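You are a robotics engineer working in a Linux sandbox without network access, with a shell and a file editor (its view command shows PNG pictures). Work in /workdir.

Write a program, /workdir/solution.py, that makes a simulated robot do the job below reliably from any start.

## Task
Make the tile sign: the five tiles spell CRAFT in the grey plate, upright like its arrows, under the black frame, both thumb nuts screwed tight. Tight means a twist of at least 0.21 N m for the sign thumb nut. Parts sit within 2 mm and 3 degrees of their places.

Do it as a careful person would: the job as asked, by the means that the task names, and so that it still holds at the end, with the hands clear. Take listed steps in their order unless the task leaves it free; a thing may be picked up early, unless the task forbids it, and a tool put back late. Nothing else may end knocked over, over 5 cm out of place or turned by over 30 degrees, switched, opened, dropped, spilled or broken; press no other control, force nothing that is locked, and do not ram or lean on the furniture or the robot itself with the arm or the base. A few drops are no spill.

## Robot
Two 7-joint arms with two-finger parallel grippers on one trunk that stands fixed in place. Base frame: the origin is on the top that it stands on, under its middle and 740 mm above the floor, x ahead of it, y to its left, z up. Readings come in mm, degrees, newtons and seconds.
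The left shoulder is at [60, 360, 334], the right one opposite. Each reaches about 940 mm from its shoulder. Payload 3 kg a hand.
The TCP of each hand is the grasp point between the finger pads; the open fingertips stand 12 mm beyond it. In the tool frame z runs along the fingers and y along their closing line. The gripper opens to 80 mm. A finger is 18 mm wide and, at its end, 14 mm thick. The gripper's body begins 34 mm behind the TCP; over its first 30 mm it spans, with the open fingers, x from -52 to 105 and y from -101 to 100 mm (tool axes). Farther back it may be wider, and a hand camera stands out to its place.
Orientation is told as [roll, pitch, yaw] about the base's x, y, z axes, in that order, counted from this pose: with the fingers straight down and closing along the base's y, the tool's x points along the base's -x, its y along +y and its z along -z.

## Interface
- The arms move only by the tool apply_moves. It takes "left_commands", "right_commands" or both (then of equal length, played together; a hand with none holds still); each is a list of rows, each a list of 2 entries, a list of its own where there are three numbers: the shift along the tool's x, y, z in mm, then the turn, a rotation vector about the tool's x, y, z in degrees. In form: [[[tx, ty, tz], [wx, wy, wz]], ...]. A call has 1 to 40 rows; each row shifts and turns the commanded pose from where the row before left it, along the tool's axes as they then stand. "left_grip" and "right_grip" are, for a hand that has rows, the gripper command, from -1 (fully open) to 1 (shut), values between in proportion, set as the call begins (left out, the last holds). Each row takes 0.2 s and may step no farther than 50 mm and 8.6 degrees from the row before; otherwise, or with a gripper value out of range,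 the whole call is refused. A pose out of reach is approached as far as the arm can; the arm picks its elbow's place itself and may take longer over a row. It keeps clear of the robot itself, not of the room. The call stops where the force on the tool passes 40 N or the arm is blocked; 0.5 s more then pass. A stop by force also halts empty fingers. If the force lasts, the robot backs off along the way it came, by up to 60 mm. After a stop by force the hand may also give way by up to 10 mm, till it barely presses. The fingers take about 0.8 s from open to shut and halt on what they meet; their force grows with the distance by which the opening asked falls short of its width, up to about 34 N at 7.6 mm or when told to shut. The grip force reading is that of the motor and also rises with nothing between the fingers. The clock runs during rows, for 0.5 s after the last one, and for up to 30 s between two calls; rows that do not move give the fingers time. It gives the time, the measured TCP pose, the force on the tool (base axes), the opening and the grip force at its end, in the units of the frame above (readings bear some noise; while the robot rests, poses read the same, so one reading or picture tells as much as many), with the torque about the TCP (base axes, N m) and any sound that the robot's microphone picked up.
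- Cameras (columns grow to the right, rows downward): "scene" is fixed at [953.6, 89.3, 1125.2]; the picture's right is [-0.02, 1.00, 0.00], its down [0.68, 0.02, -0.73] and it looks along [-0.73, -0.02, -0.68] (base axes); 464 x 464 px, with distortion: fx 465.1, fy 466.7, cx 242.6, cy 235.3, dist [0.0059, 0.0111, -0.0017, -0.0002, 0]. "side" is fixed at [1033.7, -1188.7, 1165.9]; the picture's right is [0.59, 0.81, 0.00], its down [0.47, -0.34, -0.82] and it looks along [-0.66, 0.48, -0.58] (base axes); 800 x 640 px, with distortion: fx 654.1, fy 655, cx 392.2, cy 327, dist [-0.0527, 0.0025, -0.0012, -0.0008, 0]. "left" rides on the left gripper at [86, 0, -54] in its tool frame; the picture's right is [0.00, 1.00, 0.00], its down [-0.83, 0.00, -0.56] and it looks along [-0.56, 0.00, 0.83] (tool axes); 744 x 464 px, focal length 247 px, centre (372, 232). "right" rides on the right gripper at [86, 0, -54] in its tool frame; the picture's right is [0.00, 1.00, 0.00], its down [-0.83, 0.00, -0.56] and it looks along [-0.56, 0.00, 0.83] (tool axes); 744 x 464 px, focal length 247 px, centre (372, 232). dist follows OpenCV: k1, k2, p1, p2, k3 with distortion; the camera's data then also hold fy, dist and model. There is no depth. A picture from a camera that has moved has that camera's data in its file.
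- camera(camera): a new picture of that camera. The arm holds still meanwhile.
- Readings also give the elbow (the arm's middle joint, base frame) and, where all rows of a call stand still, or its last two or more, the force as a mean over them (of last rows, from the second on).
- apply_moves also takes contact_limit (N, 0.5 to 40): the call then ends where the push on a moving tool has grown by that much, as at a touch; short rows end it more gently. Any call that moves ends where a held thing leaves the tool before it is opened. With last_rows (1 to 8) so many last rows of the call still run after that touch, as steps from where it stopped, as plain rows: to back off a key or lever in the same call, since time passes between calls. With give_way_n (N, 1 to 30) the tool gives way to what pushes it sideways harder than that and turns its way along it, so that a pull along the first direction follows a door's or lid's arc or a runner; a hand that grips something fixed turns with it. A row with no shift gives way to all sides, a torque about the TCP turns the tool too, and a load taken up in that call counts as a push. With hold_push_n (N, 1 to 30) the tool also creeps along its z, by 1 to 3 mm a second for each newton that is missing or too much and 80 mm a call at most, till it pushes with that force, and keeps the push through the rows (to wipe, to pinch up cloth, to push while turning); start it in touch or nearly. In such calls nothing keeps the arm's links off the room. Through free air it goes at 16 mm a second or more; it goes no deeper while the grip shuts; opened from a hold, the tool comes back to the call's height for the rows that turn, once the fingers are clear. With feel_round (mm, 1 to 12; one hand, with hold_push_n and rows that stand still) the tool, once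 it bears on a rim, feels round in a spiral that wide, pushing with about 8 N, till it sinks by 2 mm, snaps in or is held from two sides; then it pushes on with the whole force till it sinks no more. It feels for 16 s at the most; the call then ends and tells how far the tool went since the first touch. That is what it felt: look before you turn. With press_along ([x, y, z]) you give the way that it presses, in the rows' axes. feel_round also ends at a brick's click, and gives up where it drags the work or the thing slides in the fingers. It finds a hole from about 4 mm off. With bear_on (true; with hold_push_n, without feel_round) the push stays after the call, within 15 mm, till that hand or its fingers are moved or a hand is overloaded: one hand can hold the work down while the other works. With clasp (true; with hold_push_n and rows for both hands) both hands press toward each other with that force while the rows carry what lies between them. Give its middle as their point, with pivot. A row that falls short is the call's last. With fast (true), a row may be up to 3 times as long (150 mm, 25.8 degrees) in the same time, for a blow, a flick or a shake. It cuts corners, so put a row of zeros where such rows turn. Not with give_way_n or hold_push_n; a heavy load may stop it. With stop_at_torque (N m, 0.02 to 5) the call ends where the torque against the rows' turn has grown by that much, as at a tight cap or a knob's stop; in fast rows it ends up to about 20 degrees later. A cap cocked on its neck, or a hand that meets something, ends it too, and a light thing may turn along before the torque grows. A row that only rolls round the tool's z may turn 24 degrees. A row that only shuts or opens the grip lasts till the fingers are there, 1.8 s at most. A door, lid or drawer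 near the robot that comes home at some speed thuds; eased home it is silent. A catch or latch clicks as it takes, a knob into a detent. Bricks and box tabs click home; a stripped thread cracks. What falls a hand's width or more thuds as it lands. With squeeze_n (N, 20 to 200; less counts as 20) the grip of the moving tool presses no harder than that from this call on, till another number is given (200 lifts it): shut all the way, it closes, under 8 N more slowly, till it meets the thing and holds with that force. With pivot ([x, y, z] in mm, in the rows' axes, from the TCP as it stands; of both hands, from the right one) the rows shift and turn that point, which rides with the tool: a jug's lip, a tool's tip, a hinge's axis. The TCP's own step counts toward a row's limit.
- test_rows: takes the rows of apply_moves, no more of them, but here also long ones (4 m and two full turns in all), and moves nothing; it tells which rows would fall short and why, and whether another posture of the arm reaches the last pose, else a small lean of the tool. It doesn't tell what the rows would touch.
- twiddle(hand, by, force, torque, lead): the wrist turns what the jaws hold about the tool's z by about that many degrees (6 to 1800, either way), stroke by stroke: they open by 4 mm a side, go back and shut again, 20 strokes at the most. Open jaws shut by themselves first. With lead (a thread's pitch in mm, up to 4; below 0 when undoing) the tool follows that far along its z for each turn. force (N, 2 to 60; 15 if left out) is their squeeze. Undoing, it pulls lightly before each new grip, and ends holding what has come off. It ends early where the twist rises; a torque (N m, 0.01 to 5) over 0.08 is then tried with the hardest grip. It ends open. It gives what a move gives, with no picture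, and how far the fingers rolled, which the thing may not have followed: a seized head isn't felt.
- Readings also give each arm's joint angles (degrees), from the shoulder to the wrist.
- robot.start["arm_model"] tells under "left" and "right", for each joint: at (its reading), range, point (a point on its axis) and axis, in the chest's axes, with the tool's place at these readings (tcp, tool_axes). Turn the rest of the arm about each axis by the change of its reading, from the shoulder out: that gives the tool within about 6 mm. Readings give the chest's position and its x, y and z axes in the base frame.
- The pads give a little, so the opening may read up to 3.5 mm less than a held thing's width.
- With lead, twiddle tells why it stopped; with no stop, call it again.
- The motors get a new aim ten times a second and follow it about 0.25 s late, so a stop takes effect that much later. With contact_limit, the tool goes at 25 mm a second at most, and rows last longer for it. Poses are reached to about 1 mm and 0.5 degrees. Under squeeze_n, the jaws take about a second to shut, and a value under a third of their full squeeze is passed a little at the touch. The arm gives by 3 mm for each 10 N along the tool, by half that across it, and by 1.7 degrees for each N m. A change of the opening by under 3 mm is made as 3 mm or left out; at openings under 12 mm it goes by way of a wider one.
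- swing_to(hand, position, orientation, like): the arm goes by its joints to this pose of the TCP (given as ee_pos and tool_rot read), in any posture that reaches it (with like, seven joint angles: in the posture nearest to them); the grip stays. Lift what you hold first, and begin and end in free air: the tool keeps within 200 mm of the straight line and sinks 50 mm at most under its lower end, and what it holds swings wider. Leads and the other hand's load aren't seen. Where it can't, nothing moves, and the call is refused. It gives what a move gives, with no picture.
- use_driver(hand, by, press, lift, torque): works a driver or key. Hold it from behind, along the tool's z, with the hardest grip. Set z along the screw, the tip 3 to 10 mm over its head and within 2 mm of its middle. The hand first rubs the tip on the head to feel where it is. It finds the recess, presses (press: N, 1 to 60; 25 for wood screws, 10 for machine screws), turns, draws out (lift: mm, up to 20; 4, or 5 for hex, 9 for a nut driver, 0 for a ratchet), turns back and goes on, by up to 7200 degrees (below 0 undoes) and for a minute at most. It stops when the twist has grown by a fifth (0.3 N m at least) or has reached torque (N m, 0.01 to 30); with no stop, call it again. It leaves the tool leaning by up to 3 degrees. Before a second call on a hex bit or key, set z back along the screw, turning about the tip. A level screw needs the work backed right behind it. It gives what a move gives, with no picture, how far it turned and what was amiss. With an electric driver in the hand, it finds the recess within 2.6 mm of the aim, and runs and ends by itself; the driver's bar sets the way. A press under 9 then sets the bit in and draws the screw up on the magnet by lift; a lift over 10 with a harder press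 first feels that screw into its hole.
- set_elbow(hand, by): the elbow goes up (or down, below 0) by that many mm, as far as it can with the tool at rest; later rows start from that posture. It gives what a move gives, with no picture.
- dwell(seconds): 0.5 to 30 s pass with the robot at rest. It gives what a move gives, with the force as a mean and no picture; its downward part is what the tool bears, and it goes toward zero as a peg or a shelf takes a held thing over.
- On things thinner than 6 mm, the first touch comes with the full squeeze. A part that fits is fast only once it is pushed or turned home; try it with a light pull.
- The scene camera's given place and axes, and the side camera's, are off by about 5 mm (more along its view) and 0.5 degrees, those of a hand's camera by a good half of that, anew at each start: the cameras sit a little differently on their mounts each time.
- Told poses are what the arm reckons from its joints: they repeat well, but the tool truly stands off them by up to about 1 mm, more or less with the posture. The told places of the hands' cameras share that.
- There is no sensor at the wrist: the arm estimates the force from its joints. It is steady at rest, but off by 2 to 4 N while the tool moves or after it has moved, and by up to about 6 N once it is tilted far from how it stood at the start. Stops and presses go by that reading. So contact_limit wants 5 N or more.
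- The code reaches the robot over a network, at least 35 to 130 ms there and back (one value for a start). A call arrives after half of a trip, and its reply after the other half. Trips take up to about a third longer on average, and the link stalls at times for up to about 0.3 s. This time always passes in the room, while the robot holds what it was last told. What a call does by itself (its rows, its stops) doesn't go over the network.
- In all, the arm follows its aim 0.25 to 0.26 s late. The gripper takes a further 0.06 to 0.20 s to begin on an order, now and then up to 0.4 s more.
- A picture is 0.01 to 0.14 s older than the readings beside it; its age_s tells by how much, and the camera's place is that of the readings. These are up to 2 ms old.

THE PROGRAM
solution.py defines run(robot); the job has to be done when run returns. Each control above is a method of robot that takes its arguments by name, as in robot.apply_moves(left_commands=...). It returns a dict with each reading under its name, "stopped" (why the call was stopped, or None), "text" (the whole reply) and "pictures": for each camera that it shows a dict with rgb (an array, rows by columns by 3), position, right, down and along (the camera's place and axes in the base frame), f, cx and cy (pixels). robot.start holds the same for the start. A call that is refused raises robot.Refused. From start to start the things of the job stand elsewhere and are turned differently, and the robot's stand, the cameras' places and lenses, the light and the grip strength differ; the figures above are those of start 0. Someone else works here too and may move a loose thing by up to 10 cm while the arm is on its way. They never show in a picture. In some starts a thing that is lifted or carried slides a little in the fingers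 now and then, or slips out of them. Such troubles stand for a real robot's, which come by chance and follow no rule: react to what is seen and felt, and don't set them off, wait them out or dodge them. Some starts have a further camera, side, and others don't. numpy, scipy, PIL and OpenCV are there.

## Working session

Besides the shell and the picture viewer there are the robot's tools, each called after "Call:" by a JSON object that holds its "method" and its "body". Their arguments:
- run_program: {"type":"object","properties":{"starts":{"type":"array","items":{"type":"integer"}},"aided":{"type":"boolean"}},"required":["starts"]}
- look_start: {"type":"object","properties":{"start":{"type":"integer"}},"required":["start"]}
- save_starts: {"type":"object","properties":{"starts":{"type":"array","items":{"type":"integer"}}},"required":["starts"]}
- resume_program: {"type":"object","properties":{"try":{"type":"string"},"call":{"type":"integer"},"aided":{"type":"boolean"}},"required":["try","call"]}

Start 0 reads:
clock: 0.0
left_ee_pos: [534.4, 406.3, 252.0]
left_tool_rot: [0.0, 0.1, 0.0]
left_ft_force: [-0.1, -0.1, -0.2]
left_moment: [0.02, -0.03, 0.02]
left_gripper_width: 79.9
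left_gripper_force: 0.1
left_joint angles: [-4.5, -5.9, -1.1, 138.2, -0.1, 47.7, -5.4]
left_elbow: [109.1, 365.2, 656.9]
right_ee_pos: [680.2, -62.0, 246.9]
right_tool_rot: [-0.1, 0.0, 0.2]
right_ft_force: [0.0, 0.0, 0.0]
right_moment: [0.0, 0.01, 0.0]
right_gripper_width: 79.9
right_gripper_force: 0.1
right_joint angles: [24.1, 29.0, 1.9, 90.4, -1.1, 60.7, 26.1]
right_elbow: [264.0, -265.1, 571.1]
chest position: [0.1, -0.1, 334.0]
chest axes: [[1.0, 0.0, 0.0], [0.0, 1.0, 0.0], [0.0, 0.0, 1.0]]
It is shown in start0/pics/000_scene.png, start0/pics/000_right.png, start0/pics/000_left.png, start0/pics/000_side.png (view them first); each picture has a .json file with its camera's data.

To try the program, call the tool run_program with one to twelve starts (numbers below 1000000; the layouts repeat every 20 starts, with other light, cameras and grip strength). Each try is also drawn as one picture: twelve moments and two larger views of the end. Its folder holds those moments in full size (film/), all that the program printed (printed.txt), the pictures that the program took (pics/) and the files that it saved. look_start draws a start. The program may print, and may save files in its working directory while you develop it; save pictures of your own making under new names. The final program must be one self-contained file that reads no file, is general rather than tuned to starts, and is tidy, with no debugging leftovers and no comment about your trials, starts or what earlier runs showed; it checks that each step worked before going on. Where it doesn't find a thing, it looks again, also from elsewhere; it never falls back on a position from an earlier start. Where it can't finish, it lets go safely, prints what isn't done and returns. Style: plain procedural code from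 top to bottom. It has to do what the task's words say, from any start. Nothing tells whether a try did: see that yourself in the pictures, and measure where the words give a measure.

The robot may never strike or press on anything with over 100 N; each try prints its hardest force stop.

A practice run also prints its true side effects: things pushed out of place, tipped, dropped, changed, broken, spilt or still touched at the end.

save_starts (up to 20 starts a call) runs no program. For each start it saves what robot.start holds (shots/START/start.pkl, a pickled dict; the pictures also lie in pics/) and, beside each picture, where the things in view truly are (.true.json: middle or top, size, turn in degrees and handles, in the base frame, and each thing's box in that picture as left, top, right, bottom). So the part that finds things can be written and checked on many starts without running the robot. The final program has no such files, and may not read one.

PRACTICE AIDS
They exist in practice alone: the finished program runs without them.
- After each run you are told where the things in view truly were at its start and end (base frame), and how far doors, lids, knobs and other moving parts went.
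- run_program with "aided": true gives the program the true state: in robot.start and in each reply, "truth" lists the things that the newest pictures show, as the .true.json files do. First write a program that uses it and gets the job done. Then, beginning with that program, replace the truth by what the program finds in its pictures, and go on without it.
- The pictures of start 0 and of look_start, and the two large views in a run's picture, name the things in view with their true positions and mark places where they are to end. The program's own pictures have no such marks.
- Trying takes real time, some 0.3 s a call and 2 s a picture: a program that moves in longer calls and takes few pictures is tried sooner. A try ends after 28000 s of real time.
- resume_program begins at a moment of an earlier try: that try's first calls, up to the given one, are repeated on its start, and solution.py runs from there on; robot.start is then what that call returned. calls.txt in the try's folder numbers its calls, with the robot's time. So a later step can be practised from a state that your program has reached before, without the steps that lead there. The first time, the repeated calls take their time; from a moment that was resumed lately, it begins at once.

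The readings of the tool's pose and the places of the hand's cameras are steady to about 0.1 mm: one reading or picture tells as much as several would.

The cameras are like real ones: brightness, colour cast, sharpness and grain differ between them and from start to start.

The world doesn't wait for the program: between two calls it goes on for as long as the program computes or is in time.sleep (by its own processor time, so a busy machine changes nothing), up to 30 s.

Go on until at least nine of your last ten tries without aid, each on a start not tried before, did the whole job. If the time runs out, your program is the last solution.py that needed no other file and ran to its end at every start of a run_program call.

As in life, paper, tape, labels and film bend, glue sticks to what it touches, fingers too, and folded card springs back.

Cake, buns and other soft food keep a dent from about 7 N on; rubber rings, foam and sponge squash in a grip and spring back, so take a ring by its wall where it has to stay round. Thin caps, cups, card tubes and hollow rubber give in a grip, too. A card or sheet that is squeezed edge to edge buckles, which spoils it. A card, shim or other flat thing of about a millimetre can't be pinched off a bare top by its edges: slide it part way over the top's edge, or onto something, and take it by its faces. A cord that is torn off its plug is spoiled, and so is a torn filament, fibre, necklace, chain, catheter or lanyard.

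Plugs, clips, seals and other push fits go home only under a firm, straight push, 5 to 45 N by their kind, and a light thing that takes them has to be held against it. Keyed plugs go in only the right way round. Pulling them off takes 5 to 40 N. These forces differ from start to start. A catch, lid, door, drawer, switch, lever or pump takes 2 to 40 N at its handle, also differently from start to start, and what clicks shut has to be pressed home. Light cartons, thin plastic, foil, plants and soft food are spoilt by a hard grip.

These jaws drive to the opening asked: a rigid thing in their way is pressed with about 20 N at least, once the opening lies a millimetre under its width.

```bash
cd /workdir; ls -laR . | head -60; nproc; free -g; python3 -V; python3 -c "import numpy, scipy, cv2, PIL; print(numpy.__version__, scipy.__version__, cv2.__version__, PIL.__version__)"; for f in start0/pics/*.json; do echo $f; cat $f; echo; done
```

```text
.:
total 16
drwxr-xr-x  4 agent agent 4096 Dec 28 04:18 .
drwxr-xr-x 22 root  root  4096 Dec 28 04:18 ..
drwxr-xr-x  2 agent agent 4096 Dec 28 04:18 pics
drwxr-xr-x  3 agent agent 4096 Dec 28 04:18 start0

./pics:
total 8
drwxr-xr-x 2 agent agent 4096 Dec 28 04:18 .
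drwxr-xr-x 4 agent agent 4096 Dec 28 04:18 ..

./start0:
total 12
drwxr-xr-x 3 agent agent 4096 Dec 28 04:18 .
drwxr-xr-x 4 agent agent 4096 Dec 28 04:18 ..
drwxr-xr-x 2 agent agent 4096 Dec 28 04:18 pics

./start0/pics:
total 2000
drwxr-xr-x 2 agent agent   4096 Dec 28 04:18 .
drwxr-xr-x 3 agent agent   4096 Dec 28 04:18 ..
-rw-r--r-- 1 agent agent    193 Jan  1  1970 000_left.json
-rw-r--r-- 1 agent agent 348028 Jan  1  1970 000_left.png
-rw-r--r-- 1 agent agent    194 Jan  1  1970 000_right.json
-rw-r--r-- 1 agent agent 410960 Jan  1  1970 000_right.png
-rw-r--r-- 1 agent agent    274 Jan  1  1970 000_scene.json
-rw-r--r-- 1 agent agent 346356 Jan  1  1970 000_scene.png
-rw-r--r-- 1 agent agent    276 Jan  1  1970 000_side.json
-rw-r--r-- 1 agent agent 913377 Jan  1  1970 000_side.png
2
               total        used        free      shared  buff/cache   available
Mem:               3           0           3           0           0           3
Swap:              0           0           0
Python 3.13.15
2.3.5 1.16.1 4.12.0 12.3.0
start0/pics/000_left.json
{"position": [447.4, 406.7, 306.7], "right": [0.0003, 1.0, -0.0011], "down": [0.8276, 0.0003, 0.5613], "along": [0.5613, -0.0011, -0.8276], "f": 247.1, "cx": 372.0, "cy": 232.0, "age_s": 0.024}
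start0/pics/000_right.json
{"position": [593.2, -61.8, 301.2], "right": [-0.0026, 1.0, -0.0025], "down": [0.8268, 0.0035, 0.5623], "along": [0.5623, -0.0006, -0.8269], "f": 247.1, "cx": 372.0, "cy": 232.0, "age_s": 0.033}
start0/pics/000_scene.json
{"position": [953.6, 89.3, 1125.2], "right": [-0.0238, 0.9997, 0.0], "down": [0.6826, 0.0163, -0.7306], "along": [-0.7304, -0.0174, -0.6828], "f": 465.1, "cx": 242.6, "cy": 235.3, "fy": 466.7, "dist": [0.0059, 0.0111, -0.0017, -0.0002, 0], "model": "radial", "age_s": 0.071}
start0/pics/000_side.json
{"position": [1033.7, -1188.7, 1165.9], "right": [0.5929, 0.8052, 0.0], "down": [0.466, -0.3431, -0.8155], "along": [-0.6567, 0.4836, -0.5787], "f": 654.1, "cx": 392.2, "cy": 327.0, "fy": 655.0, "dist": [-0.0527, 0.0025, -0.0012, -0.0008, 0], "model": "radial", "age_s": 0.06}
```

View /workdir/start0/pics/000_scene.png

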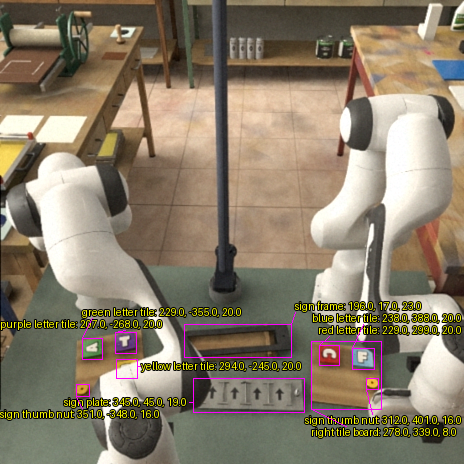

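View /workdir/start0/pics/000_right.png

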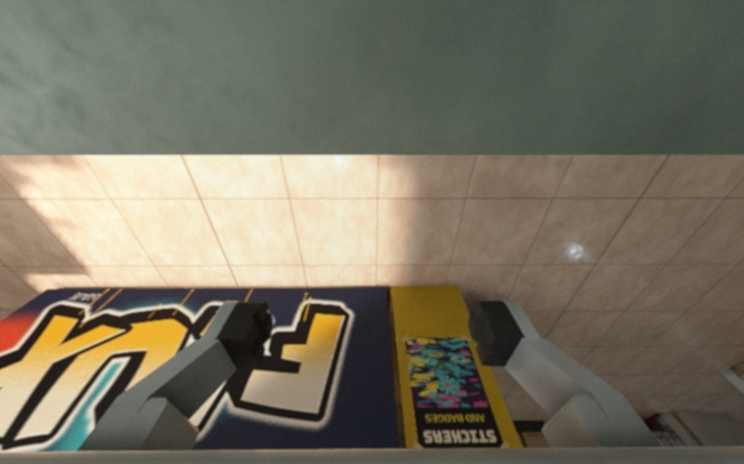

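View /workdir/start0/pics/000_left.png

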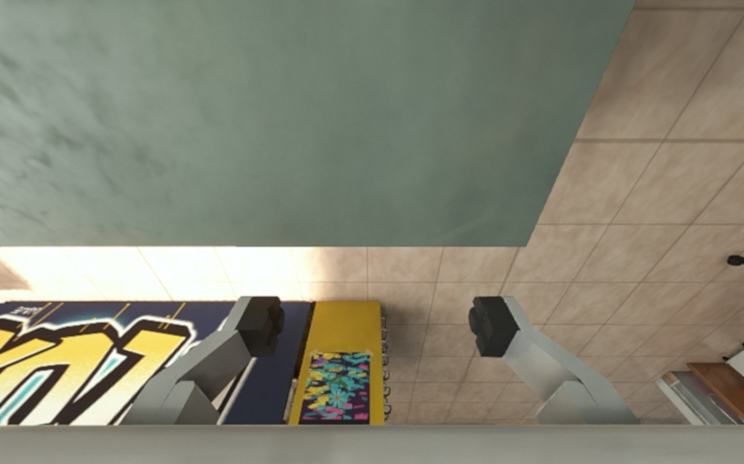

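View /workdir/start0/pics/000_side.png

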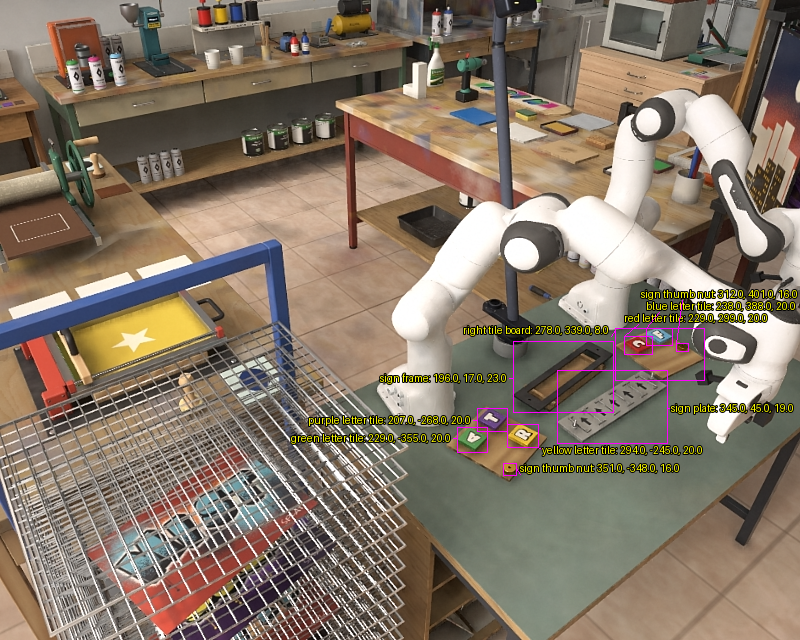

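Call:
{"method": "save_starts", "body": {"starts": [0,1,2,3,4,5,6,7,8,9,10,11,12,13,14,15,16,17,18,19]}}

```text
shots/0: start.pkl, pics/000_scene.true.json, pics/000_right.true.json, pics/000_left.true.json, pics/000_side.true.json
shots/1: start.pkl, pics/000_scene.true.json, pics/000_right.true.json, pics/000_left.true.json, pics/000_side.true.json
shots/2: start.pkl, pics/000_scene.true.json, pics/000_right.true.json, pics/000_left.true.json, pics/000_side.true.json
shots/3: start.pkl, pics/000_scene.true.json, pics/000_right.true.json, pics/000_left.true.json, pics/000_side.true.json
shots/4: start.pkl, pics/000_scene.true.json, pics/000_right.true.json, pics/000_left.true.json, pics/000_side.true.json
shots/5: start.pkl, pics/000_scene.true.json, pics/000_right.true.json, pics/000_left.true.json, pics/000_side.true.json
shots/6: start.pkl, pics/000_scene.true.json, pics/000_right.true.json, pics/000_left.true.json, pics/000_side.true.json
shots/7: start.pkl, pics/000_scene.true.json, pics/000_right.true.json, pics/000_left.true.json, pics/000_side.true.json
shots/8: start.pkl, pics/000_scene.true.json, pics/000_right.true.json, pics/000_left.true.json, pics/000_side.true.json
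shots/9: start.pkl, pics/000_scene.true.json, pics/000_right.true.json, pics/000_left.true.json, pics/000_side.true.json
shots/10: start.pkl, pics/000_scene.true.json, pics/000_right.true.json, pics/000_left.true.json, pics/000_side.true.json
shots/11: start.pkl, pics/000_scene.true.json, pics/000_right.true.json, pics/000_left.true.json, pics/000_side.true.json
shots/12: start.pkl, pics/000_scene.true.json, pics/000_right.true.json, pics/000_left.true.json, pics/000_side.true.json
shots/13: start.pkl, pics/000_scene.true.json, pics/000_right.true.json, pics/000_left.true.json, pics/000_side.true.json
shots/14: start.pkl, pics/000_scene.true.json, pics/000_right.true.json, pics/000_left.true.json, pics/000_side.true.json
shots/15: start.pkl, pics/000_scene.true.json, pics/000_right.true.json, pics/000_left.true.json, pics/000_side.true.json
shots/16: start.pkl, pics/000_scene.true.json, pics/000_right.true.json, pics/000_left.true.json, pics/000_side.true.json
shots/17: start.pkl, pics/000_scene.true.json, pics/000_right.true.json, pics/000_left.true.json, pics/000_side.true.json
shots/18: start.pkl, pics/000_scene.true.json, pics/000_right.true.json, pics/000_left.true.json, pics/000_side.true.json
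shots/19: start.pkl, pics/000_scene.true.json, pics/000_right.true.json, pics/000_left.true.json, pics/000_side.true.json
```

```bash
cd /workdir; ls shots/0 shots/0/pics; cat shots/0/pics/000_scene.true.json; echo; cat shots/0/pics/000_side.true.json; python3 -c "
import pickle
d=pickle.load(open('shots/0/start.pkl','rb'))
for k,v in d.items():
    if k=='pictures':
        for c,p in v.items(): print(c,{a:(b if a!='rgb' else b.shape) for a,b in p.items()})
    else: print(k,':',v)
"
```

```text
shots/0:
pics
start.pkl

shots/0/pics:
000_left.json
000_left.png
000_left.true.json
000_right.json
000_right.png
000_right.true.json
000_scene.json
000_scene.png
000_scene.true.json
000_side.json
000_side.png
000_side.true.json
{"time_s": 0.0, "things": [{"name": "sign plate", "centre": [345.0, 45.0, 19.0], "size": [352.0, 85.0, 38.0], "yaw": 90.0, "tilt": 0, "foot_top_z": [0.0, 39.0], "box": [193, 378, 304, 412]}, {"name": "purple letter tile", "centre": [207.0, -268.0, 20.0], "size": [54.0, 54.0, 10.0], "yaw": 105.0, "tilt": 0, "foot_top_z": [15.0, 25.0], "box": [115, 332, 136, 353]}, {"name": "green letter tile", "centre": [229.0, -355.0, 20.0], "size": [54.0, 54.0, 10.0], "yaw": -165.0, "tilt": 0, "foot_top_z": [15.0, 25.0], "box": [82, 338, 102, 359]}, {"name": "yellow letter tile", "centre": [294.0, -245.0, 20.0], "size": [54.0, 54.0, 10.0], "yaw": 105.0, "tilt": 0, "foot_top_z": [15.0, 25.0], "box": [116, 359, 137, 378]}, {"name": "red letter tile", "centre": [229.0, 299.0, 20.0], "size": [54.0, 54.0, 10.0], "yaw": -6.0, "tilt": 0, "foot_top_z": [15.0, 25.0], "box": [319, 345, 339, 365]}, {"name": "blue letter tile", "centre": [238.0, 388.0, 20.0], "size": [54.0, 54.0, 10.0], "yaw": 84.0, "tilt": 0, "foot_top_z": [15.0, 25.0], "box": [352, 348, 374, 369]}, {"name": "sign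 frame", "centre": [196.0, 17.0, 23.0], "size": [352.0, 85.0, 6.0], "yaw": 97.0, "tilt": 0, "foot_top_z": [20.0, 26.0], "box": [184, 324, 291, 357]}, {"name": "sign thumb nut", "centre": [351.0, -348.0, 16.0], "size": [30.0, 30.0, 15.0], "yaw": 149.0, "tilt": 0, "foot_top_z": [8.0, 23.0], "box": [76, 384, 89, 396]}, {"name": "sign thumb nut", "centre": [312.0, 401.0, 16.0], "size": [30.0, 30.0, 15.0], "yaw": 23.0, "tilt": 0, "foot_top_z": [8.0, 23.0], "box": [366, 378, 378, 389]}, {"name": "right tile board", "centre": [278.0, 339.0, 8.0], "size": [180.0, 180.0, 15.0], "yaw": 84.0, "tilt": 0, "foot_top_z": [0.0, 15.0], "box": [311, 341, 381, 409]}]}
{"time_s": 0.0, "things": [{"name": "sign plate", "centre": [345.0, 45.0, 19.0], "size": [352.0, 85.0, 38.0], "yaw": 90.0, "tilt": 0, "foot_top_z": [0.0, 39.0], "box": [557, 370, 667, 443]}, {"name": "purple letter tile", "centre": [207.0, -268.0, 20.0], "size": [54.0, 54.0, 10.0], "yaw": 105.0, "tilt": 0, "foot_top_z": [15.0, 25.0], "box": [477, 408, 507, 431]}, {"name": "green letter tile", "centre": [229.0, -355.0, 20.0], "size": [54.0, 54.0, 10.0], "yaw": -165.0, "tilt": 0, "foot_top_z": [15.0, 25.0], "box": [457, 427, 487, 452]}, {"name": "yellow letter tile", "centre": [294.0, -245.0, 20.0], "size": [54.0, 54.0, 10.0], "yaw": 105.0, "tilt": 0, "foot_top_z": [15.0, 25.0], "box": [507, 424, 538, 447]}, {"name": "red letter tile", "centre": [229.0, 299.0, 20.0], "size": [54.0, 54.0, 10.0], "yaw": -6.0, "tilt": 0, "foot_top_z": [15.0, 25.0], "box": [624, 336, 652, 354]}, {"name": "blue letter tile", "centre": [238.0, 388.0, 20.0], "size": [54.0, 54.0, 10.0], "yaw": 84.0, "tilt": 0, "foot_top_z": [15.0, 25.0], "box": [646, 328, 672, 345]}, {"name": "sign frame", "centre": [196.0, 17.0, 23.0], "size": [352.0, 85.0, 6.0], "yaw":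 97.0, "tilt": 0, "foot_top_z": [20.0, 26.0], "box": [513, 341, 613, 412]}, {"name": "sign thumb nut", "centre": [351.0, -348.0, 16.0], "size": [30.0, 30.0, 15.0], "yaw": 149.0, "tilt": 0, "foot_top_z": [8.0, 23.0], "box": [503, 463, 516, 475]}, {"name": "sign thumb nut", "centre": [312.0, 401.0, 16.0], "size": [30.0, 30.0, 15.0], "yaw": 23.0, "tilt": 0, "foot_top_z": [8.0, 23.0], "box": [676, 343, 688, 351]}, {"name": "right tile board", "centre": [278.0, 339.0, 8.0], "size": [180.0, 180.0, 15.0], "yaw": 84.0, "tilt": 0, "foot_top_z": [0.0, 15.0], "box": [615, 328, 704, 380]}]}stopped : None
text : clock: 0.0
left_ee_pos: [534.4, 406.3, 252.0]
left_tool_rot: [0.0, 0.1, 0.0]
left_ft_force: [-0.1, -0.1, -0.2]
left_moment: [0.02, -0.03, 0.02]
left_gripper_width: 79.9
left_gripper_force: 0.1
left_joint angles: [-4.5, -5.9, -1.1, 138.2, -0.1, 47.7, -5.4]
left_elbow: [109.1, 365.2, 656.9]
right_ee_pos: [680.2, -62.0, 246.9]
right_tool_rot: [-0.1, 0.0, 0.2]
right_ft_force: [0.0, 0.0, 0.0]
right_moment: [0.0, 0.01, 0.0]
right_gripper_width: 79.9
right_gripper_force: 0.1
right_joint angles: [24.1, 29.0, 1.9, 90.4, -1.1, 60.7, 26.1]
right_elbow: [264.0, -265.1, 571.1]
chest position: [0.1, -0.1, 334.0]
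chest axes: [[1.0, 0.0, 0.0], [0.0, 1.0, 0.0], [0.0, 0.0, 1.0]]
clock : 0.0
left_ee_pos : [534.4, 406.3, 252.0]
left_tool_rot : [0.0, 0.1, 0.0]
left_ft_force : [-0.1, -0.1, -0.2]
left_moment : [0.02, -0.03, 0.02]
left_gripper_width : 79.9
left_gripper_force : 0.1
left_joint angles : [-4.5, -5.9, -1.1, 138.2, -0.1, 47.7, -5.4]
left_elbow : [109.1, 365.2, 656.9]
right_ee_pos : [680.2, -62.0, 246.9]
right_tool_rot : [-0.1, 0.0, 0.2]
right_ft_force : [0.0, 0.0, 0.0]
right_moment : [0.0, 0.01, 0.0]
right_gripper_width : 79.9
right_gripper_force : 0.1
right_joint angles : [24.1, 29.0, 1.9, 90.4, -1.1, 60.7, 26.1]
right_elbow : [264.0, -265.1, 571.1]
chest position : [0.1, -0.1, 334.0]
chest axes : [[1.0, 0.0, 0.0], [0.0, 1.0, 0.0], [0.0, 0.0, 1.0]]
scene {'position': array([ 953.6,   89.3, 1125.2]), 'right': array([-0.0238,  0.9997,  0.    ]), 'down': array([ 0.6826,  0.0163, -0.7306]), 'along': array([-0.7304, -0.0174, -0.6828]), 'f': 465.1, 'cx': 242.6, 'cy': 235.3, 'fy': 466.7, 'dist': array([ 0.0059,  0.0111, -0.0017, -0.0002,  0.    ]), 'model': 'radial', 'age_s': 0.071, 'rgb': (464, 464, 3)}
right {'position': array([593.2, -61.8, 301.2]), 'right': array([-0.0026,  1.    , -0.0025]), 'down': array([0.8268, 0.0035, 0.5623]), 'along': array([ 5.623e-01, -6.000e-04, -8.269e-01]), 'f': 247.1, 'cx': 372.0, 'cy': 232.0, 'age_s': 0.033, 'rgb': (464, 744, 3)}
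left {'position': array([447.4, 406.7, 306.7]), 'right': array([ 3.0e-04,  1.0e+00, -1.1e-03]), 'down': array([8.276e-01, 3.000e-04, 5.613e-01]), 'along': array([ 0.5613, -0.0011, -0.8276]), 'f': 247.1, 'cx': 372.0, 'cy': 232.0, 'age_s': 0.024, 'rgb': (464, 744, 3)}
side {'position': array([ 1033.7, -1188.7,  1165.9]), 'right': array([0.5929, 0.8052, 0.    ]), 'down': array([ 0.466 , -0.3431, -0.8155]), 'along': array([-0.6567,  0.4836, -0.5787]), 'f': 654.1, 'cx': 392.2, 'cy': 327.0, 'fy': 655.0, 'dist': array([-0.0527,  0.0025, -0.0012, -0.0008,  0.    ]), 'model': 'radial', 'age_s': 0.06, 'rgb': (640, 800, 3)}
arm_model : {'left': {'at': [-4.5, -5.91, -1.06, 138.25, -0.14, 47.75, -5.43], 'range': [[-164.0, 164.0], [-99.0, 99.0], [-164.0, 164.0], [6.0, 174.0], [-164.0, 164.0], [-33.0, 179.0], [-209.0, 119.0]], 'point': [[60.0, 360.0, 0.0], [60.0, 360.0, 0.0], [27.6, 357.4, 314.4], [109.2, 365.4, 322.9], [447.1, 397.9, 125.2], [447.1, 397.9, 125.2], [534.5, 406.3, 18.1]], 'axis': [[0.0, 0.0, -1.0], [-0.0785, 0.9969, 0.0], [0.1027, 0.0081, -0.9947], [-0.0969, 0.9953, -0.0019], [-0.7358, -0.0703, 0.6735], [-0.0952, 0.9955, -0.0001], [0.0015, 0.0002, 1.0]], 'slides': [False, False, False, False, False, False, False], 'tcp': [534.4, 406.2, -81.9], 'tool_axes': [[-1.0, -0.0005, 0.0015], [-0.0005, 1.0, -0.0002], [-0.0015, -0.0002, -1.0]]}, 'right': {'at': [24.15, 28.98, 1.88, 90.42, -1.11, 60.66, 26.14], 'range': [[-164.0, 164.0], [-99.0, 99.0], [-164.0, 164.0], [6.0, 174.0], [-164.0, 164.0], [-33.0, 179.0], [-209.0, 119.0]], 'point': [[60.0, -360.0, 0.0], [60.0, -360.0, 0.0], [199.7, -297.4, 276.5], [264.4, -265.4, 236.5], [601.3, -100.5, 120.0], [601.3, -100.5, 120.0], [680.1, -61.6, 12.9]], 'axis': [[0.0, 0.0, 1.0], [-0.4091, 0.9125, 0.0], [0.442, 0.1982, 0.8748], [-0.4351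, 0.9003, 0.0159], [0.7811, 0.3861, -0.4906], [-0.4437, 0.8962, -0.001], [-0.0002, -0.0013, -1.0]], 'slides': [False, False, False, False, False, False, False], 'tcp': [680.1, -61.8, -87.1], 'tool_axes': [[-1.0, -0.0034, 0.0002], [-0.0034, 1.0, -0.0013], [-0.0002, -0.0013, -1.0]]}}
```

```bash
cd /workdir; python3 -c "
import pickle,json,os
for s in range(20):
    d=pickle.load(open(f'shots/{s}/start.pkl','rb'))
    print('==',s,list(d['pictures']),d['left_ee_pos'],d['left_tool_rot'],d['right_ee_pos'],d['right_tool_rot'],d['chest position'], d['pictures']['scene']['position'], d['pictures']['left']['f'])
    T={}
    for c in d['pictures']:
        for t in json.load(open(f'shots/{s}/pics/000_{c}.true.json'))['things']:
            T[(t['name'],tuple(t['centre']))]=t
    for k in sorted(T): t=T[k]; print('   ',t['name'],t['centre'],t['size'],t['yaw'],t['foot_top_z'], [ (a,t[a]) for a in t if a not in ('name','centre','size','yaw','tilt','foot_top_z','box')] or '')
"
```

```text
== 0 ['scene', 'right', 'left', 'side'] [534.4, 406.3, 252.0] [0.0, 0.1, 0.0] [680.2, -62.0, 246.9] [-0.1, 0.0, 0.2] [0.1, -0.1, 334.0] [ 953.6   89.3 1125.2] 247.1
    blue letter tile [238.0, 388.0, 20.0] [54.0, 54.0, 10.0] 84.0 [15.0, 25.0] 
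    green letter tile [229.0, -355.0, 20.0] [54.0, 54.0, 10.0] -165.0 [15.0, 25.0] 
    purple letter tile [207.0, -268.0, 20.0] [54.0, 54.0, 10.0] 105.0 [15.0, 25.0] 
    red letter tile [229.0, 299.0, 20.0] [54.0, 54.0, 10.0] -6.0 [15.0, 25.0] 
    right tile board [278.0, 339.0, 8.0] [180.0, 180.0, 15.0] 84.0 [0.0, 15.0] 
    sign frame [196.0, 17.0, 23.0] [352.0, 85.0, 6.0] 97.0 [20.0, 26.0] 
    sign plate [345.0, 45.0, 19.0] [352.0, 85.0, 38.0] 90.0 [0.0, 39.0] 
    sign thumb nut [312.0, 401.0, 16.0] [30.0, 30.0, 15.0] 23.0 [8.0, 23.0] 
    sign thumb nut [351.0, -348.0, 16.0] [30.0, 30.0, 15.0] 149.0 [8.0, 23.0] 
    yellow letter tile [294.0, -245.0, 20.0] [54.0, 54.0, 10.0] 105.0 [15.0, 25.0] 
== 1 ['scene', 'right', 'left', 'side'] [585.1, 149.1, 324.0] [0.0, 0.0, 0.0] [561.5, -289.3, 254.9] [0.0, 0.0, 0.1] [0.0, -0.0, 334.2] [ 604.7  251.3 1316.7] 247.1
    blue letter tile [298.0, 273.0, 20.0] [54.0, 54.0, 10.0] 104.0 [15.0, 25.0] 
    green letter tile [257.0, -453.0, 20.0] [54.0, 54.0, 10.0] 179.0 [15.0, 25.0] 
    left tile board [303.0, -409.0, 8.0] [180.0, 180.0, 15.0] 89.0 [0.0, 15.0] 
    purple letter tile [259.0, -363.0, 20.0] [54.0, 54.0, 10.0] 89.0 [15.0, 25.0] 
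    red letter tile [320.0, 186.0, 20.0] [54.0, 54.0, 10.0] 14.0 [15.0, 25.0] 
    right tile board [353.0, 241.0, 8.0] [180.0, 180.0, 15.0] 104.0 [0.0, 15.0] 
    sign frame [234.0, -89.0, 23.0] [352.0, 85.0, 6.0] 93.0 [20.0, 26.0] 
    sign plate [388.0, -65.0, 19.0] [352.0, 85.0, 38.0] 91.0 [0.0, 39.0] 
    sign thumb nut [360.0, -477.0, 16.0] [30.0, 30.0, 15.0] -134.0 [8.0, 23.0] 
    sign thumb nut [405.0, 316.0, 16.0] [30.0, 30.0, 15.0] -116.0 [8.0, 23.0] 
    yellow letter tile [349.0, -365.0, 20.0] [54.0, 54.0, 10.0] 89.0 [15.0, 25.0] 
== 2 ['scene', 'right', 'left', 'side'] [637.4, 211.1, 253.0] [0.0, 0.0, 0.0] [583.2, -240.3, 269.3] [0.0, 0.0, 0.0] [0.0, 0.1, 334.1] [3393.2  641.9  729.2] 247.1
    blue letter tile [355.0, -355.0, 20.0] [54.0, 54.0, 10.0] -93.0 [15.0, 25.0] 
    frame rest board [410.0, 59.0, 10.0] [270.0, 100.0, 20.0] -82.0 [0.0, 20.0] 
    green letter tile [401.0, 392.0, 20.0] [54.0, 54.0, 10.0] -3.0 [15.0, 25.0] 
    left tile board [354.0, 349.0, 8.0] [180.0, 180.0, 15.0] -93.0 [0.0, 15.0] 
    purple letter tile [397.0, 302.0, 20.0] [54.0, 54.0, 10.0] -93.0 [15.0, 25.0] 
    red letter tile [360.0, -265.0, 20.0] [54.0, 54.0, 10.0] 177.0 [15.0, 25.0] 
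    right tile board [312.0, -308.0, 8.0] [180.0, 180.0, 15.0] -93.0 [0.0, 15.0] 
    sign frame [410.0, 59.0, 23.0] [352.0, 85.0, 6.0] -82.0 [20.0, 26.0] 
    sign plate [262.0, 41.0, 19.0] [352.0, 85.0, 38.0] -93.0 [0.0, 39.0] 
    sign thumb nut [260.0, -273.0, 16.0] [30.0, 30.0, 15.0] 164.0 [8.0, 23.0] 
    sign thumb nut [304.0, 434.0, 16.0] [30.0, 30.0, 15.0] 41.0 [8.0, 23.0] 
    yellow letter tile [307.0, 307.0, 20.0] [54.0, 54.0, 10.0] -93.0 [15.0, 25.0] 
== 3 ['scene', 'right', 'left', 'side'] [541.6, 3.2, 309.7] [0.0, 0.0, -0.1] [390.2, -383.4, 338.4] [0.0, -0.1, 0.0] [-0.0, -0.1, 333.9] [ 1767.9 -1136.4  1047.3] 247.1
    blue letter tile [356.0, -436.0, 20.0] [54.0, 54.0, 10.0] -98.0 [15.0, 25.0] 
    frame rest board [405.0, -53.0, 10.0] [270.0, 100.0, 20.0] -95.0 [0.0, 20.0] 
    green letter tile [380.0, 284.0, 20.0] [54.0, 54.0, 10.0] -9.0 [15.0, 25.0] 
    left tile board [329.0, 246.0, 8.0] [180.0, 180.0, 15.0] -99.0 [0.0, 15.0] 
    purple letter tile [366.0, 195.0, 20.0] [54.0, 54.0, 10.0] -99.0 [15.0, 25.0] 
    red letter tile [368.0, -347.0, 20.0] [54.0, 54.0, 10.0] 172.0 [15.0, 25.0] 
    right tile board [317.0, -385.0, 8.0] [180.0, 180.0, 15.0] -98.0 [0.0, 15.0] 
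    sign frame [405.0, -53.0, 23.0] [352.0, 85.0, 6.0] -95.0 [20.0, 26.0] 
    sign plate [255.0, -61.0, 19.0] [352.0, 85.0, 38.0] -88.0 [0.0, 39.0] 
    sign thumb nut [257.0, -349.0, 16.0] [30.0, 30.0, 15.0] -144.0 [8.0, 23.0] 
    sign thumb nut [264.0, 328.0, 16.0] [30.0, 30.0, 15.0] -8.0 [8.0, 23.0] 
    yellow letter tile [277.0, 209.0, 20.0] [54.0, 54.0, 10.0] -99.0 [15.0, 25.0] 
== 4 ['scene', 'right', 'left', 'side'] [603.8, 160.6, 290.0] [0.0, 0.0, -0.1] [555.3, -247.1, 293.1] [0.0, 0.0, 0.0] [-0.1, -0.1, 333.9] [2712.4 1123.7  923.4] 247.1
    blue letter tile [340.0, -364.0, 20.0] [54.0, 54.0, 10.0] -91.0 [15.0, 25.0] 
    frame rest board [388.0, 18.0, 10.0] [270.0, 100.0, 20.0] -86.0 [0.0, 20.0] 
    green letter tile [377.0, 365.0, 20.0] [54.0, 54.0, 10.0] 2.0 [15.0, 25.0] 
    left tile board [334.0, 318.0, 8.0] [180.0, 180.0, 15.0] -88.0 [0.0, 15.0] 
    purple letter tile [381.0, 275.0, 20.0] [54.0, 54.0, 10.0] -88.0 [15.0, 25.0] 
    red letter tile [341.0, -274.0, 20.0] [54.0, 54.0, 10.0] 179.0 [15.0, 25.0] 
    right tile board [295.0, -319.0, 8.0] [180.0, 180.0, 15.0] -91.0 [0.0, 15.0] 
    sign frame [388.0, 18.0, 23.0] [352.0, 85.0, 6.0] -86.0 [20.0, 26.0] 
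    sign plate [252.0, 25.0, 19.0] [352.0, 85.0, 38.0] -85.0 [0.0, 39.0] 
    sign thumb nut [276.0, -261.0, 16.0] [30.0, 30.0, 15.0] 122.0 [8.0, 23.0] 
    sign thumb nut [390.0, 464.0, 8.0] [30.0, 30.0, 15.0] 172.0 [0.0, 15.0] 
    yellow letter tile [291.0, 271.0, 20.0] [54.0, 54.0, 10.0] -88.0 [15.0, 25.0] 
== 5 ['scene', 'right', 'left', 'side'] [599.5, 216.5, 314.2] [0.0, -0.1, 0.0] [491.1, -268.6, 257.0] [0.0, 0.0, 0.0] [-0.1, 0.2, 334.0] [2500.5  -67.3 1016.8] 247.1
    blue letter tile [370.0, -358.0, 20.0] [54.0, 54.0, 10.0] -89.0 [15.0, 25.0] 
    frame rest board [383.0, 11.0, 10.0] [270.0, 100.0, 20.0] -86.0 [0.0, 20.0] 
    green letter tile [372.0, 370.0, 20.0] [54.0, 54.0, 10.0] 0.0 [15.0, 25.0] 
    left tile board [327.0, 325.0, 8.0] [180.0, 180.0, 15.0] -90.0 [0.0, 15.0] 
    purple letter tile [372.0, 280.0, 20.0] [54.0, 54.0, 10.0] -90.0 [15.0, 25.0] 
    red letter tile [369.0, -268.0, 20.0] [54.0, 54.0, 10.0] -179.0 [15.0, 25.0] 
    right tile board [325.0, -314.0, 8.0] [180.0, 180.0, 15.0] -89.0 [0.0, 15.0] 
    sign frame [383.0, 11.0, 23.0] [352.0, 85.0, 6.0] -86.0 [20.0, 26.0] 
    sign plate [247.0, 31.0, 19.0] [352.0, 85.0, 38.0] -91.0 [0.0, 39.0] 
    sign thumb nut [244.0, 404.0, 16.0] [30.0, 30.0, 15.0] -130.0 [8.0, 23.0] 
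    sign thumb nut [267.0, -326.0, 16.0] [30.0, 30.0, 15.0] -166.0 [8.0, 23.0] 
    yellow letter tile [282.0, 279.0, 20.0] [54.0, 54.0, 10.0] -90.0 [15.0, 25.0] 
== 6 ['scene', 'right', 'left', 'side'] [567.6, 355.9, 271.1] [0.1, 0.0, 0.1] [552.3, -195.4, 239.5] [0.0, 0.1, 0.0] [0.1, -0.0, 334.1] [ 767.2  773.9 1399.8] 247.1
    blue letter tile [295.0, 378.0, 20.0] [54.0, 54.0, 10.0] 87.0 [15.0, 25.0] 
    frame rest board [266.0, 18.0, 10.0] [270.0, 100.0, 20.0] 82.0 [0.0, 20.0] 
    green letter tile [228.0, -328.0, 20.0] [54.0, 54.0, 10.0] 158.0 [15.0, 25.0] 
    left tile board [286.0, -304.0, 8.0] [180.0, 180.0, 15.0] 68.0 [0.0, 15.0] 
    purple letter tile [262.0, -245.0, 20.0] [54.0, 54.0, 10.0] 68.0 [15.0, 25.0] 
    red letter tile [290.0, 288.0, 20.0] [54.0, 54.0, 10.0] -3.0 [15.0, 25.0] 
    right tile board [338.0, 330.0, 8.0] [180.0, 180.0, 15.0] 87.0 [0.0, 15.0] 
    sign frame [266.0, 18.0, 23.0] [352.0, 85.0, 6.0] 82.0 [20.0, 26.0] 
    sign plate [435.0, 12.0, 19.0] [352.0, 85.0, 38.0] 100.0 [0.0, 39.0] 
    sign thumb nut [332.0, -368.0, 16.0] [30.0, 30.0, 15.0] -37.0 [8.0, 23.0] 
    sign thumb nut [421.0, 298.0, 16.0] [30.0, 30.0, 15.0] 47.0 [8.0, 23.0] 
    yellow letter tile [345.0, -279.0, 20.0] [54.0, 54.0, 10.0] 68.0 [15.0, 25.0] 
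== 7 ['scene', 'right', 'left', 'side'] [524.5, 386.4, 251.8] [0.0, 0.0, 0.0] [601.8, -75.0, 280.8] [-0.1, -0.1, 0.1] [0.0, -0.1, 334.0] [ 808.7  765.8 1453.1] 247.1
    blue letter tile [287.0, 447.0, 20.0] [54.0, 54.0, 10.0] 88.0 [15.0, 25.0] 
    green letter tile [285.0, -275.0, 20.0] [54.0, 54.0, 10.0] -180.0 [15.0, 25.0] 
    left tile board [330.0, -230.0, 8.0] [180.0, 180.0, 15.0] 90.0 [0.0, 15.0] 
    purple letter tile [285.0, -185.0, 20.0] [54.0, 54.0, 10.0] 90.0 [15.0, 25.0] 
    red letter tile [284.0, 357.0, 20.0] [54.0, 54.0, 10.0] -2.0 [15.0, 25.0] 
    right tile board [330.0, 401.0, 8.0] [180.0, 180.0, 15.0] 88.0 [0.0, 15.0] 
    sign frame [265.0, 79.0, 23.0] [352.0, 85.0, 6.0] 93.0 [20.0, 26.0] 
    sign plate [404.0, 65.0, 19.0] [352.0, 85.0, 38.0] 83.0 [0.0, 39.0] 
    sign thumb nut [225.0, -322.0, 8.0] [30.0, 30.0, 15.0] 85.0 [0.0, 15.0] 
    sign thumb nut [393.0, 351.0, 16.0] [30.0, 30.0, 15.0] -174.0 [8.0, 23.0] 
    yellow letter tile [375.0, -185.0, 20.0] [54.0, 54.0, 10.0] 90.0 [15.0, 25.0] 
== 8 ['scene', 'right', 'left', 'side'] [535.2, 50.0, 289.9] [0.0, 0.0, 0.1] [445.3, -464.2, 346.6] [0.0, 0.1, 0.0] [-0.0, 0.2, 334.0] [2848.   147.6 1145.4] 247.1
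    blue letter tile [363.0, -431.0, 20.0] [54.0, 54.0, 10.0] -91.0 [15.0, 25.0] Traceback (most recent call last):
  File "<string>", line 10, in <module>
    for k in sorted(T): t=T[k]; print('   ',t['name'],t['centre'],t['size'],t['yaw'],t['foot_top_z'], [ (a,t[a]) for a in t if a not in ('name','centre','size','yaw','tilt','foot_top_z','box')] or '')
                                                                  ~^^^^^^^^
KeyError: 'size'
```

```bash
cd /workdir; mkdir -p v; python3 -c "
import pickle,numpy as np,cv2
for g in range(2):
  ims=[]
  for s in range(g*10,g*10+10):
    d=pickle.load(open(f'shots/{s}/start.pkl','rb'))
    im=d['pictures']['scene']['rgb'][264:464]
    im=cv2.resize(im,None,fx=1.7,fy=1.7,interpolation=cv2.INTER_CUBIC)
    cv2.putText(im,str(s),(5,25),0,1,(255,255,0),2)
    ims.append(im)
  m=np.vstack([np.hstack(ims[i:i+2]) for i in range(0,10,2)])
  cv2.imwrite(f'v/scenes{g}.png',m[...,::-1])
"
```

```text
(no output)
```

```bash
cd /workdir; python3 -c "
import pickle,json,os
for s in range(8,20):
    d=pickle.load(open(f'shots/{s}/start.pkl','rb'))
    print('==',s,list(d['pictures']),d['left_ee_pos'],d['right_ee_pos'], d['pictures']['scene']['position'],d['pictures']['scene']['f'],d['pictures']['scene']['rgb'].shape)
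    T={}
    for c in d['pictures']:
        for t in json.load(open(f'shots/{s}/pics/000_{c}.true.json'))['things']:
            if 'size' not in t: print('??',t); continue
            T[(t['name'],tuple(t['centre']))]=t
    print('; '.join(f\"{T[k]['name'].replace(' letter tile','').replace('sign ','')} {[int(x) for x in T[k]['centre']]} {int(T[k]['yaw'])}\" for k in sorted(T)))
"
```

```text
== 8 ['scene', 'right', 'left', 'side'] [535.2, 50.0, 289.9] [445.3, -464.2, 346.6] [2848.   147.6 1145.4] 489.7 (464, 464, 3)
?? {'name': 'first print browser page', 'centre': [363.0, -792.0, 553.0], 'handles': [[235.0, -668.0, 550.0]], 'moves': 'turns', 'axis': [0.0, 0.0, 1.0], 'pivot': [498.0, -923.0, 560.0], 'now': -44.0, 'shut_open': [-55.0, 55.0], 'box': [-1, -9, 27, 103]}
?? {'name': 'first print browser page', 'centre': [363.0, -792.0, 553.0], 'handles': [[235.0, -668.0, 550.0]], 'moves': 'turns', 'axis': [0.0, 0.0, 1.0], 'pivot': [498.0, -923.0, 560.0], 'now': -44.0, 'shut_open': [-55.0, 55.0]}
?? {'name': 'first print browser page', 'centre': [363.0, -792.0, 553.0], 'handles': [[235.0, -668.0, 550.0]], 'moves': 'turns', 'axis': [0.0, 0.0, 1.0], 'pivot': [498.0, -923.0, 560.0], 'now': -44.0, 'shut_open': [-55.0, 55.0]}
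?? {'name': 'first print browser page', 'centre': [363.0, -792.0, 553.0], 'handles': [[235.0, -668.0, 550.0]], 'moves': 'turns', 'axis': [0.0, 0.0, 1.0], 'pivot': [498.0, -923.0, 560.0], 'now': -44.0, 'shut_open': [-55.0, 55.0], 'box': [-28, 236, 68, 471]}
blue [363, -431, 20] -91; frame rest board [408, -77, 10] -83; green [378, 283, 20] 9; left tile board [340, 231, 8] -81; purple [392, 194, 20] -81; red [365, -341, 20] 179; right tile board [319, -385, 8] -91; frame [408, -77, 23] -83; plate [251, -74, 19] -96; thumb nut [281, 295, 16] 49; thumb nut [291, -377, 16] 41; yellow [303, 180, 20] -81
== 9 ['scene', 'right', 'left', 'side'] [562.0, 335.6, 307.8] [662.2, -124.3, 316.0] [ 813.3 -921.9 1000.5] 332.0 (464, 464, 3)
blue [303, 397, 20] 80; green [310, -352, 20] -154; purple [271, -271, 20] 116; red [288, 308, 20] -10; right tile board [339, 345, 8] 80; frame [274, 44, 23] 89; plate [399, 38, 19] 87; thumb nut [351, 325, 16] 61; thumb nut [369, -381, 12] -143; yellow [352, -231, 20] 116
== 10 ['scene', 'right', 'left', 'side'] [431.7, 455.7, 335.4] [484.1, 34.1, 244.8] [ 644.1   90.9 1271.7] 365.0 (464, 464, 3)
blue [299, 517, 20] 81; frame rest board [239, 126, 10] 95; green [270, -267, 20] -162; left tile board [299, -211, 8] 108; purple [242, -182, 20] 108; red [284, 428, 20] -9; right tile board [336, 466, 8] 81; frame [239, 126, 23] 95; plate [404, 119, 19] 92; thumb nut [381, -237, 16] -144; thumb nut [405, 391, 16] 45; yellow [328, -154, 20] 108
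== 11 ['scene', 'right', 'left', 'side'] [539.2, 401.5, 277.7] [611.9, -17.5, 282.4] [1047.3  529.8  431.7] 470.7 (464, 464, 3)
blue [292, 437, 20] 86; green [257, -291, 20] 168; purple [275, -203, 20] 78; red [285, 347, 20] -4; right tile board [333, 389, 8] 86; frame [252, 64, 23] 86; plate [403, 73, 19] 98; thumb nut [318, -316, 16] 2; thumb nut [374, 395, 16] -19; yellow [363, -222, 20] 78
== 12 ['scene', 'right', 'left', 'side'] [431.3, 514.7, 336.6] [554.5, 76.2, 293.8] [ 471.  -291.7 1471.9] 378.7 (464, 464, 3)
?? {'name': 'first print browser page', 'centre': [287.0, 842.0, 553.0], 'handles': [[415.0, 718.0, 550.0]], 'moves': 'turns', 'axis': [0.0, 0.0, 1.0], 'pivot': [152.0, 973.0, 560.0], 'now': -44.0, 'shut_open': [-55.0, 55.0]}
?? {'name': 'first print browser page', 'centre': [287.0, 842.0, 553.0], 'handles': [[415.0, 718.0, 550.0]], 'moves': 'turns', 'axis': [0.0, 0.0, 1.0], 'pivot': [152.0, 973.0, 560.0], 'now': -44.0, 'shut_open': [-55.0, 55.0]}
?? {'name': 'first print browser page', 'centre': [287.0, 842.0, 553.0], 'handles': [[415.0, 718.0, 550.0]], 'moves': 'turns', 'axis': [0.0, 0.0, 1.0], 'pivot': [152.0, 973.0, 560.0], 'now': -44.0, 'shut_open': [-55.0, 55.0]}
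?? {'name': 'first print browser page', 'centre': [287.0, 842.0, 553.0], 'handles': [[415.0, 718.0, 550.0]], 'moves': 'turns', 'axis': [0.0, 0.0, 1.0], 'pivot': [152.0, 973.0, 560.0], 'now': -44.0, 'shut_open': [-55.0, 55.0], 'box': [690, 107, 755, 339]}
blue [285, 475, 20] 90; frame rest board [244, 114, 10] 93; green [265, -234, 20] 172; purple [278, -145, 20] 82; red [285, 385, 20] 0; right tile board [330, 430, 8] 90; frame [244, 114, 23] 93; plate [400, 124, 19] 86; thumb nut [341, -274, 16] -147; thumb nut [373, 442, 16] 136; yellow [367, -158, 20] 82
== 13 ['scene', 'right', 'left', 'side'] [453.5, 531.1, 327.2] [517.0, 46.7, 335.0] [ 162.3  876.2 1315. ] 379.6 (464, 464, 3)
?? {'name': 'first print browser page', 'centre': [287.0, 842.0, 553.0], 'handles': [[415.0, 718.0, 550.0]], 'moves': 'turns', 'axis': [0.0, 0.0, 1.0], 'pivot': [152.0, 973.0, 560.0], 'now': -44.0, 'shut_open': [-55.0, 55.0], 'box': [-2, 456, 95, 480]}
?? {'name': 'first print browser page', 'centre': [287.0, 842.0, 553.0], 'handles': [[415.0, 718.0, 550.0]], 'moves': 'turns', 'axis': [0.0, 0.0, 1.0], 'pivot': [152.0, 973.0, 560.0], 'now': -44.0, 'shut_open': [-55.0, 55.0]}
?? {'name': 'first print browser page', 'centre': [287.0, 842.0, 553.0], 'handles': [[415.0, 718.0, 550.0]], 'moves': 'turns', 'axis': [0.0, 0.0, 1.0], 'pivot': [152.0, 973.0, 560.0], 'now': -44.0, 'shut_open': [-55.0, 55.0]}
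?? {'name': 'first print browser page', 'centre': [287.0, 842.0, 553.0], 'handles': [[415.0, 718.0, 550.0]], 'moves': 'turns', 'axis': [0.0, 0.0, 1.0], 'pivot': [152.0, 973.0, 560.0], 'now': -44.0, 'shut_open': [-55.0, 55.0], 'box': [727, 29, 814, 207]}
blue [294, 485, 20] 103; green [285, -235, 20] -173; left tile board [324, -185, 8] 97; purple [274, -146, 20] 97; red [315, 397, 20] 13; right tile board [348, 452, 8] 103; frame [218, 128, 23] 99; plate [398, 113, 19] 90; thumb nut [349, -259, 16] -150; thumb nut [364, 446, 16] 87; yellow [364, -135, 20] 97
== 14 ['scene', 'right', 'left', 'side'] [698.3, 36.3, 258.9] [455.8, -444.8, 307.4] [2414.3 1043.3  519. ] 542.5 (464, 464, 3)
?? {'name': 'first print browser page', 'centre': [363.0, -792.0, 553.0], 'handles': [[235.0, -668.0, 550.0]], 'moves': 'turns', 'axis': [0.0, 0.0, 1.0], 'pivot': [498.0, -923.0, 560.0], 'now': -44.0, 'shut_open': [-55.0, 55.0], 'box': [115, -11, 198, 60]}
?? {'name': 'first print browser page', 'centre': [363.0, -792.0, 553.0], 'handles': [[235.0, -668.0, 550.0]], 'moves': 'turns', 'axis': [0.0, 0.0, 1.0], 'pivot': [498.0, -923.0, 560.0], 'now': -44.0, 'shut_open': [-55.0, 55.0]}
?? {'name': 'first print browser page', 'centre': [363.0, -792.0, 553.0], 'handles': [[235.0, -668.0, 550.0]], 'moves': 'turns', 'axis': [0.0, 0.0, 1.0], 'pivot': [498.0, -923.0, 560.0], 'now': -44.0, 'shut_open': [-55.0, 55.0]}
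?? {'name': 'first print browser page', 'centre': [363.0, -792.0, 553.0], 'handles': [[235.0, -668.0, 550.0]], 'moves': 'turns', 'axis': [0.0, 0.0, 1.0], 'pivot': [498.0, -923.0, 560.0], 'now': -44.0, 'shut_open': [-55.0, 55.0], 'box': [-31, 280, 16, 469]}
blue [363, -443, 20] -84; frame rest board [433, -57, 10] -107; green [360, 318, 20] 24; purple [397, 236, 20] -66; red [353, -353, 20] -174; right tile board [313, -403, 8] -84; frame [433, -57, 23] -107; plate [254, -85, 19] -97; thumb nut [276, 304, 16] -112; thumb nut [278, -387, 16] -98; yellow [315, 199, 20] -66
== 15 ['scene', 'right', 'left', 'side'] [540.5, 10.9, 274.4] [499.8, -357.5, 316.5] [2517.6  763.6  702.6] 416.9 (464, 464, 3)
blue [370, -415, 20] -86; frame rest board [434, -67, 10] -79; green [386, 283, 20] 7; left tile board [347, 232, 8] -83; purple [397, 193, 20] -83; red [363, -325, 20] -176; right tile board [322, -374, 8] -86; frame [434, -67, 23] -79; plate [240, -69, 19] 98; thumb nut [257, -342, 16] -170; thumb nut [282, 313, 16] 106; yellow [308, 182, 20] -83
== 16 ['scene', 'right', 'left', 'side'] [495.5, 228.4, 279.2] [510.9, -186.6, 250.2] [ 607.5 -223.  1348.3] 368.2 (464, 464, 3)
blue [303, 369, 20] 78; frame rest board [232, -12, 10] 90; green [276, -384, 20] -172; left tile board [314, -333, 8] 98; purple [263, -295, 20] 98; red [285, 281, 20] -12; right tile board [338, 316, 8] 78; frame [232, -12, 23] 90; plate [403, -8, 19] 96; thumb nut [364, 324, 16] 8; thumb nut [407, -395, 16] 150; yellow [352, -282, 20] 98
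== 17 ['scene', 'right', 'left', 'side'] [502.8, 445.2, 326.0] [691.1, -48.4, 273.0] [1323.9 1022.2 1464.1] 645.1 (464, 464, 3)
blue [328, 441, 20] 82; green [279, -274, 20] -177; purple [274, -184, 20] 93; red [315, 352, 20] -8; right tile board [366, 391, 8] 82; frame [217, 77, 23] 75; plate [386, 93, 19] 94; thumb nut [404, -297, 16] -6; thumb nut [412, 313, 16] 93; yellow [364, -180, 20] 93
== 18 ['scene', 'right', 'left', 'side'] [590.9, 35.2, 278.0] [443.0, -450.9, 347.0] [ 1359.1 -1394.8  1510.2] 342.0 (464, 464, 3)
?? {'name': 'first print browser page', 'centre': [363.0, -792.0, 553.0], 'handles': [[235.0, -668.0, 550.0]], 'moves': 'turns', 'axis': [0.0, 0.0, 1.0], 'pivot': [498.0, -923.0, 560.0], 'now': -44.0, 'shut_open': [-55.0, 55.0], 'box': [-1, 242, 47, 349]}
?? {'name': 'first print browser page', 'centre': [363.0, -792.0, 553.0], 'handles': [[235.0, -668.0, 550.0]], 'moves': 'turns', 'axis': [0.0, 0.0, 1.0], 'pivot': [498.0, -923.0, 560.0], 'now': -44.0, 'shut_open': [-55.0, 55.0]}
?? {'name': 'first print browser page', 'centre': [363.0, -792.0, 553.0], 'handles': [[235.0, -668.0, 550.0]], 'moves': 'turns', 'axis': [0.0, 0.0, 1.0], 'pivot': [498.0, -923.0, 560.0], 'now': -44.0, 'shut_open': [-55.0, 55.0]}
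?? {'name': 'first print browser page', 'centre': [363.0, -792.0, 553.0], 'handles': [[235.0, -668.0, 550.0]], 'moves': 'turns', 'axis': [0.0, 0.0, 1.0], 'pivot': [498.0, -923.0, 560.0], 'now': -44.0, 'shut_open': [-55.0, 55.0], 'box': [-24, 48, 35, 219]}
blue [337, -454, 20] -110; frame rest board [415, -73, 10] -100; green [353, 294, 20] 10; left tile board [316, 243, 8] -80; purple [367, 206, 20] -80; red [368, -369, 20] 160; right tile board [311, -396, 8] -110; frame [415, -73, 23] -100; plate [264, -57, 19] -89; thumb nut [235, 326, 13] 45; thumb nut [252, -332, 16] 128; yellow [279, 191, 20] -80
== 19 ['scene', 'right', 'left', 'side'] [545.0, 126.8, 289.5] [502.0, -352.9, 337.8] [ 489.7  122.5 1402.8] 333.4 (464, 464, 3)
blue [277, 258, 20] 89; frame rest board [265, -75, 10] 90; green [265, -424, 20] -175; left tile board [305, -375, 8] 95; purple [256, -334, 20] 95; red [275, 168, 20] -1; right tile board [321, 213, 8] 89; frame [265, -75, 23] 90; plate [389, -78, 19] 93; thumb nut [270, -279, 11] -179; thumb nut [356, 189, 16] -128; yellow [346, -326, 20] 95
```

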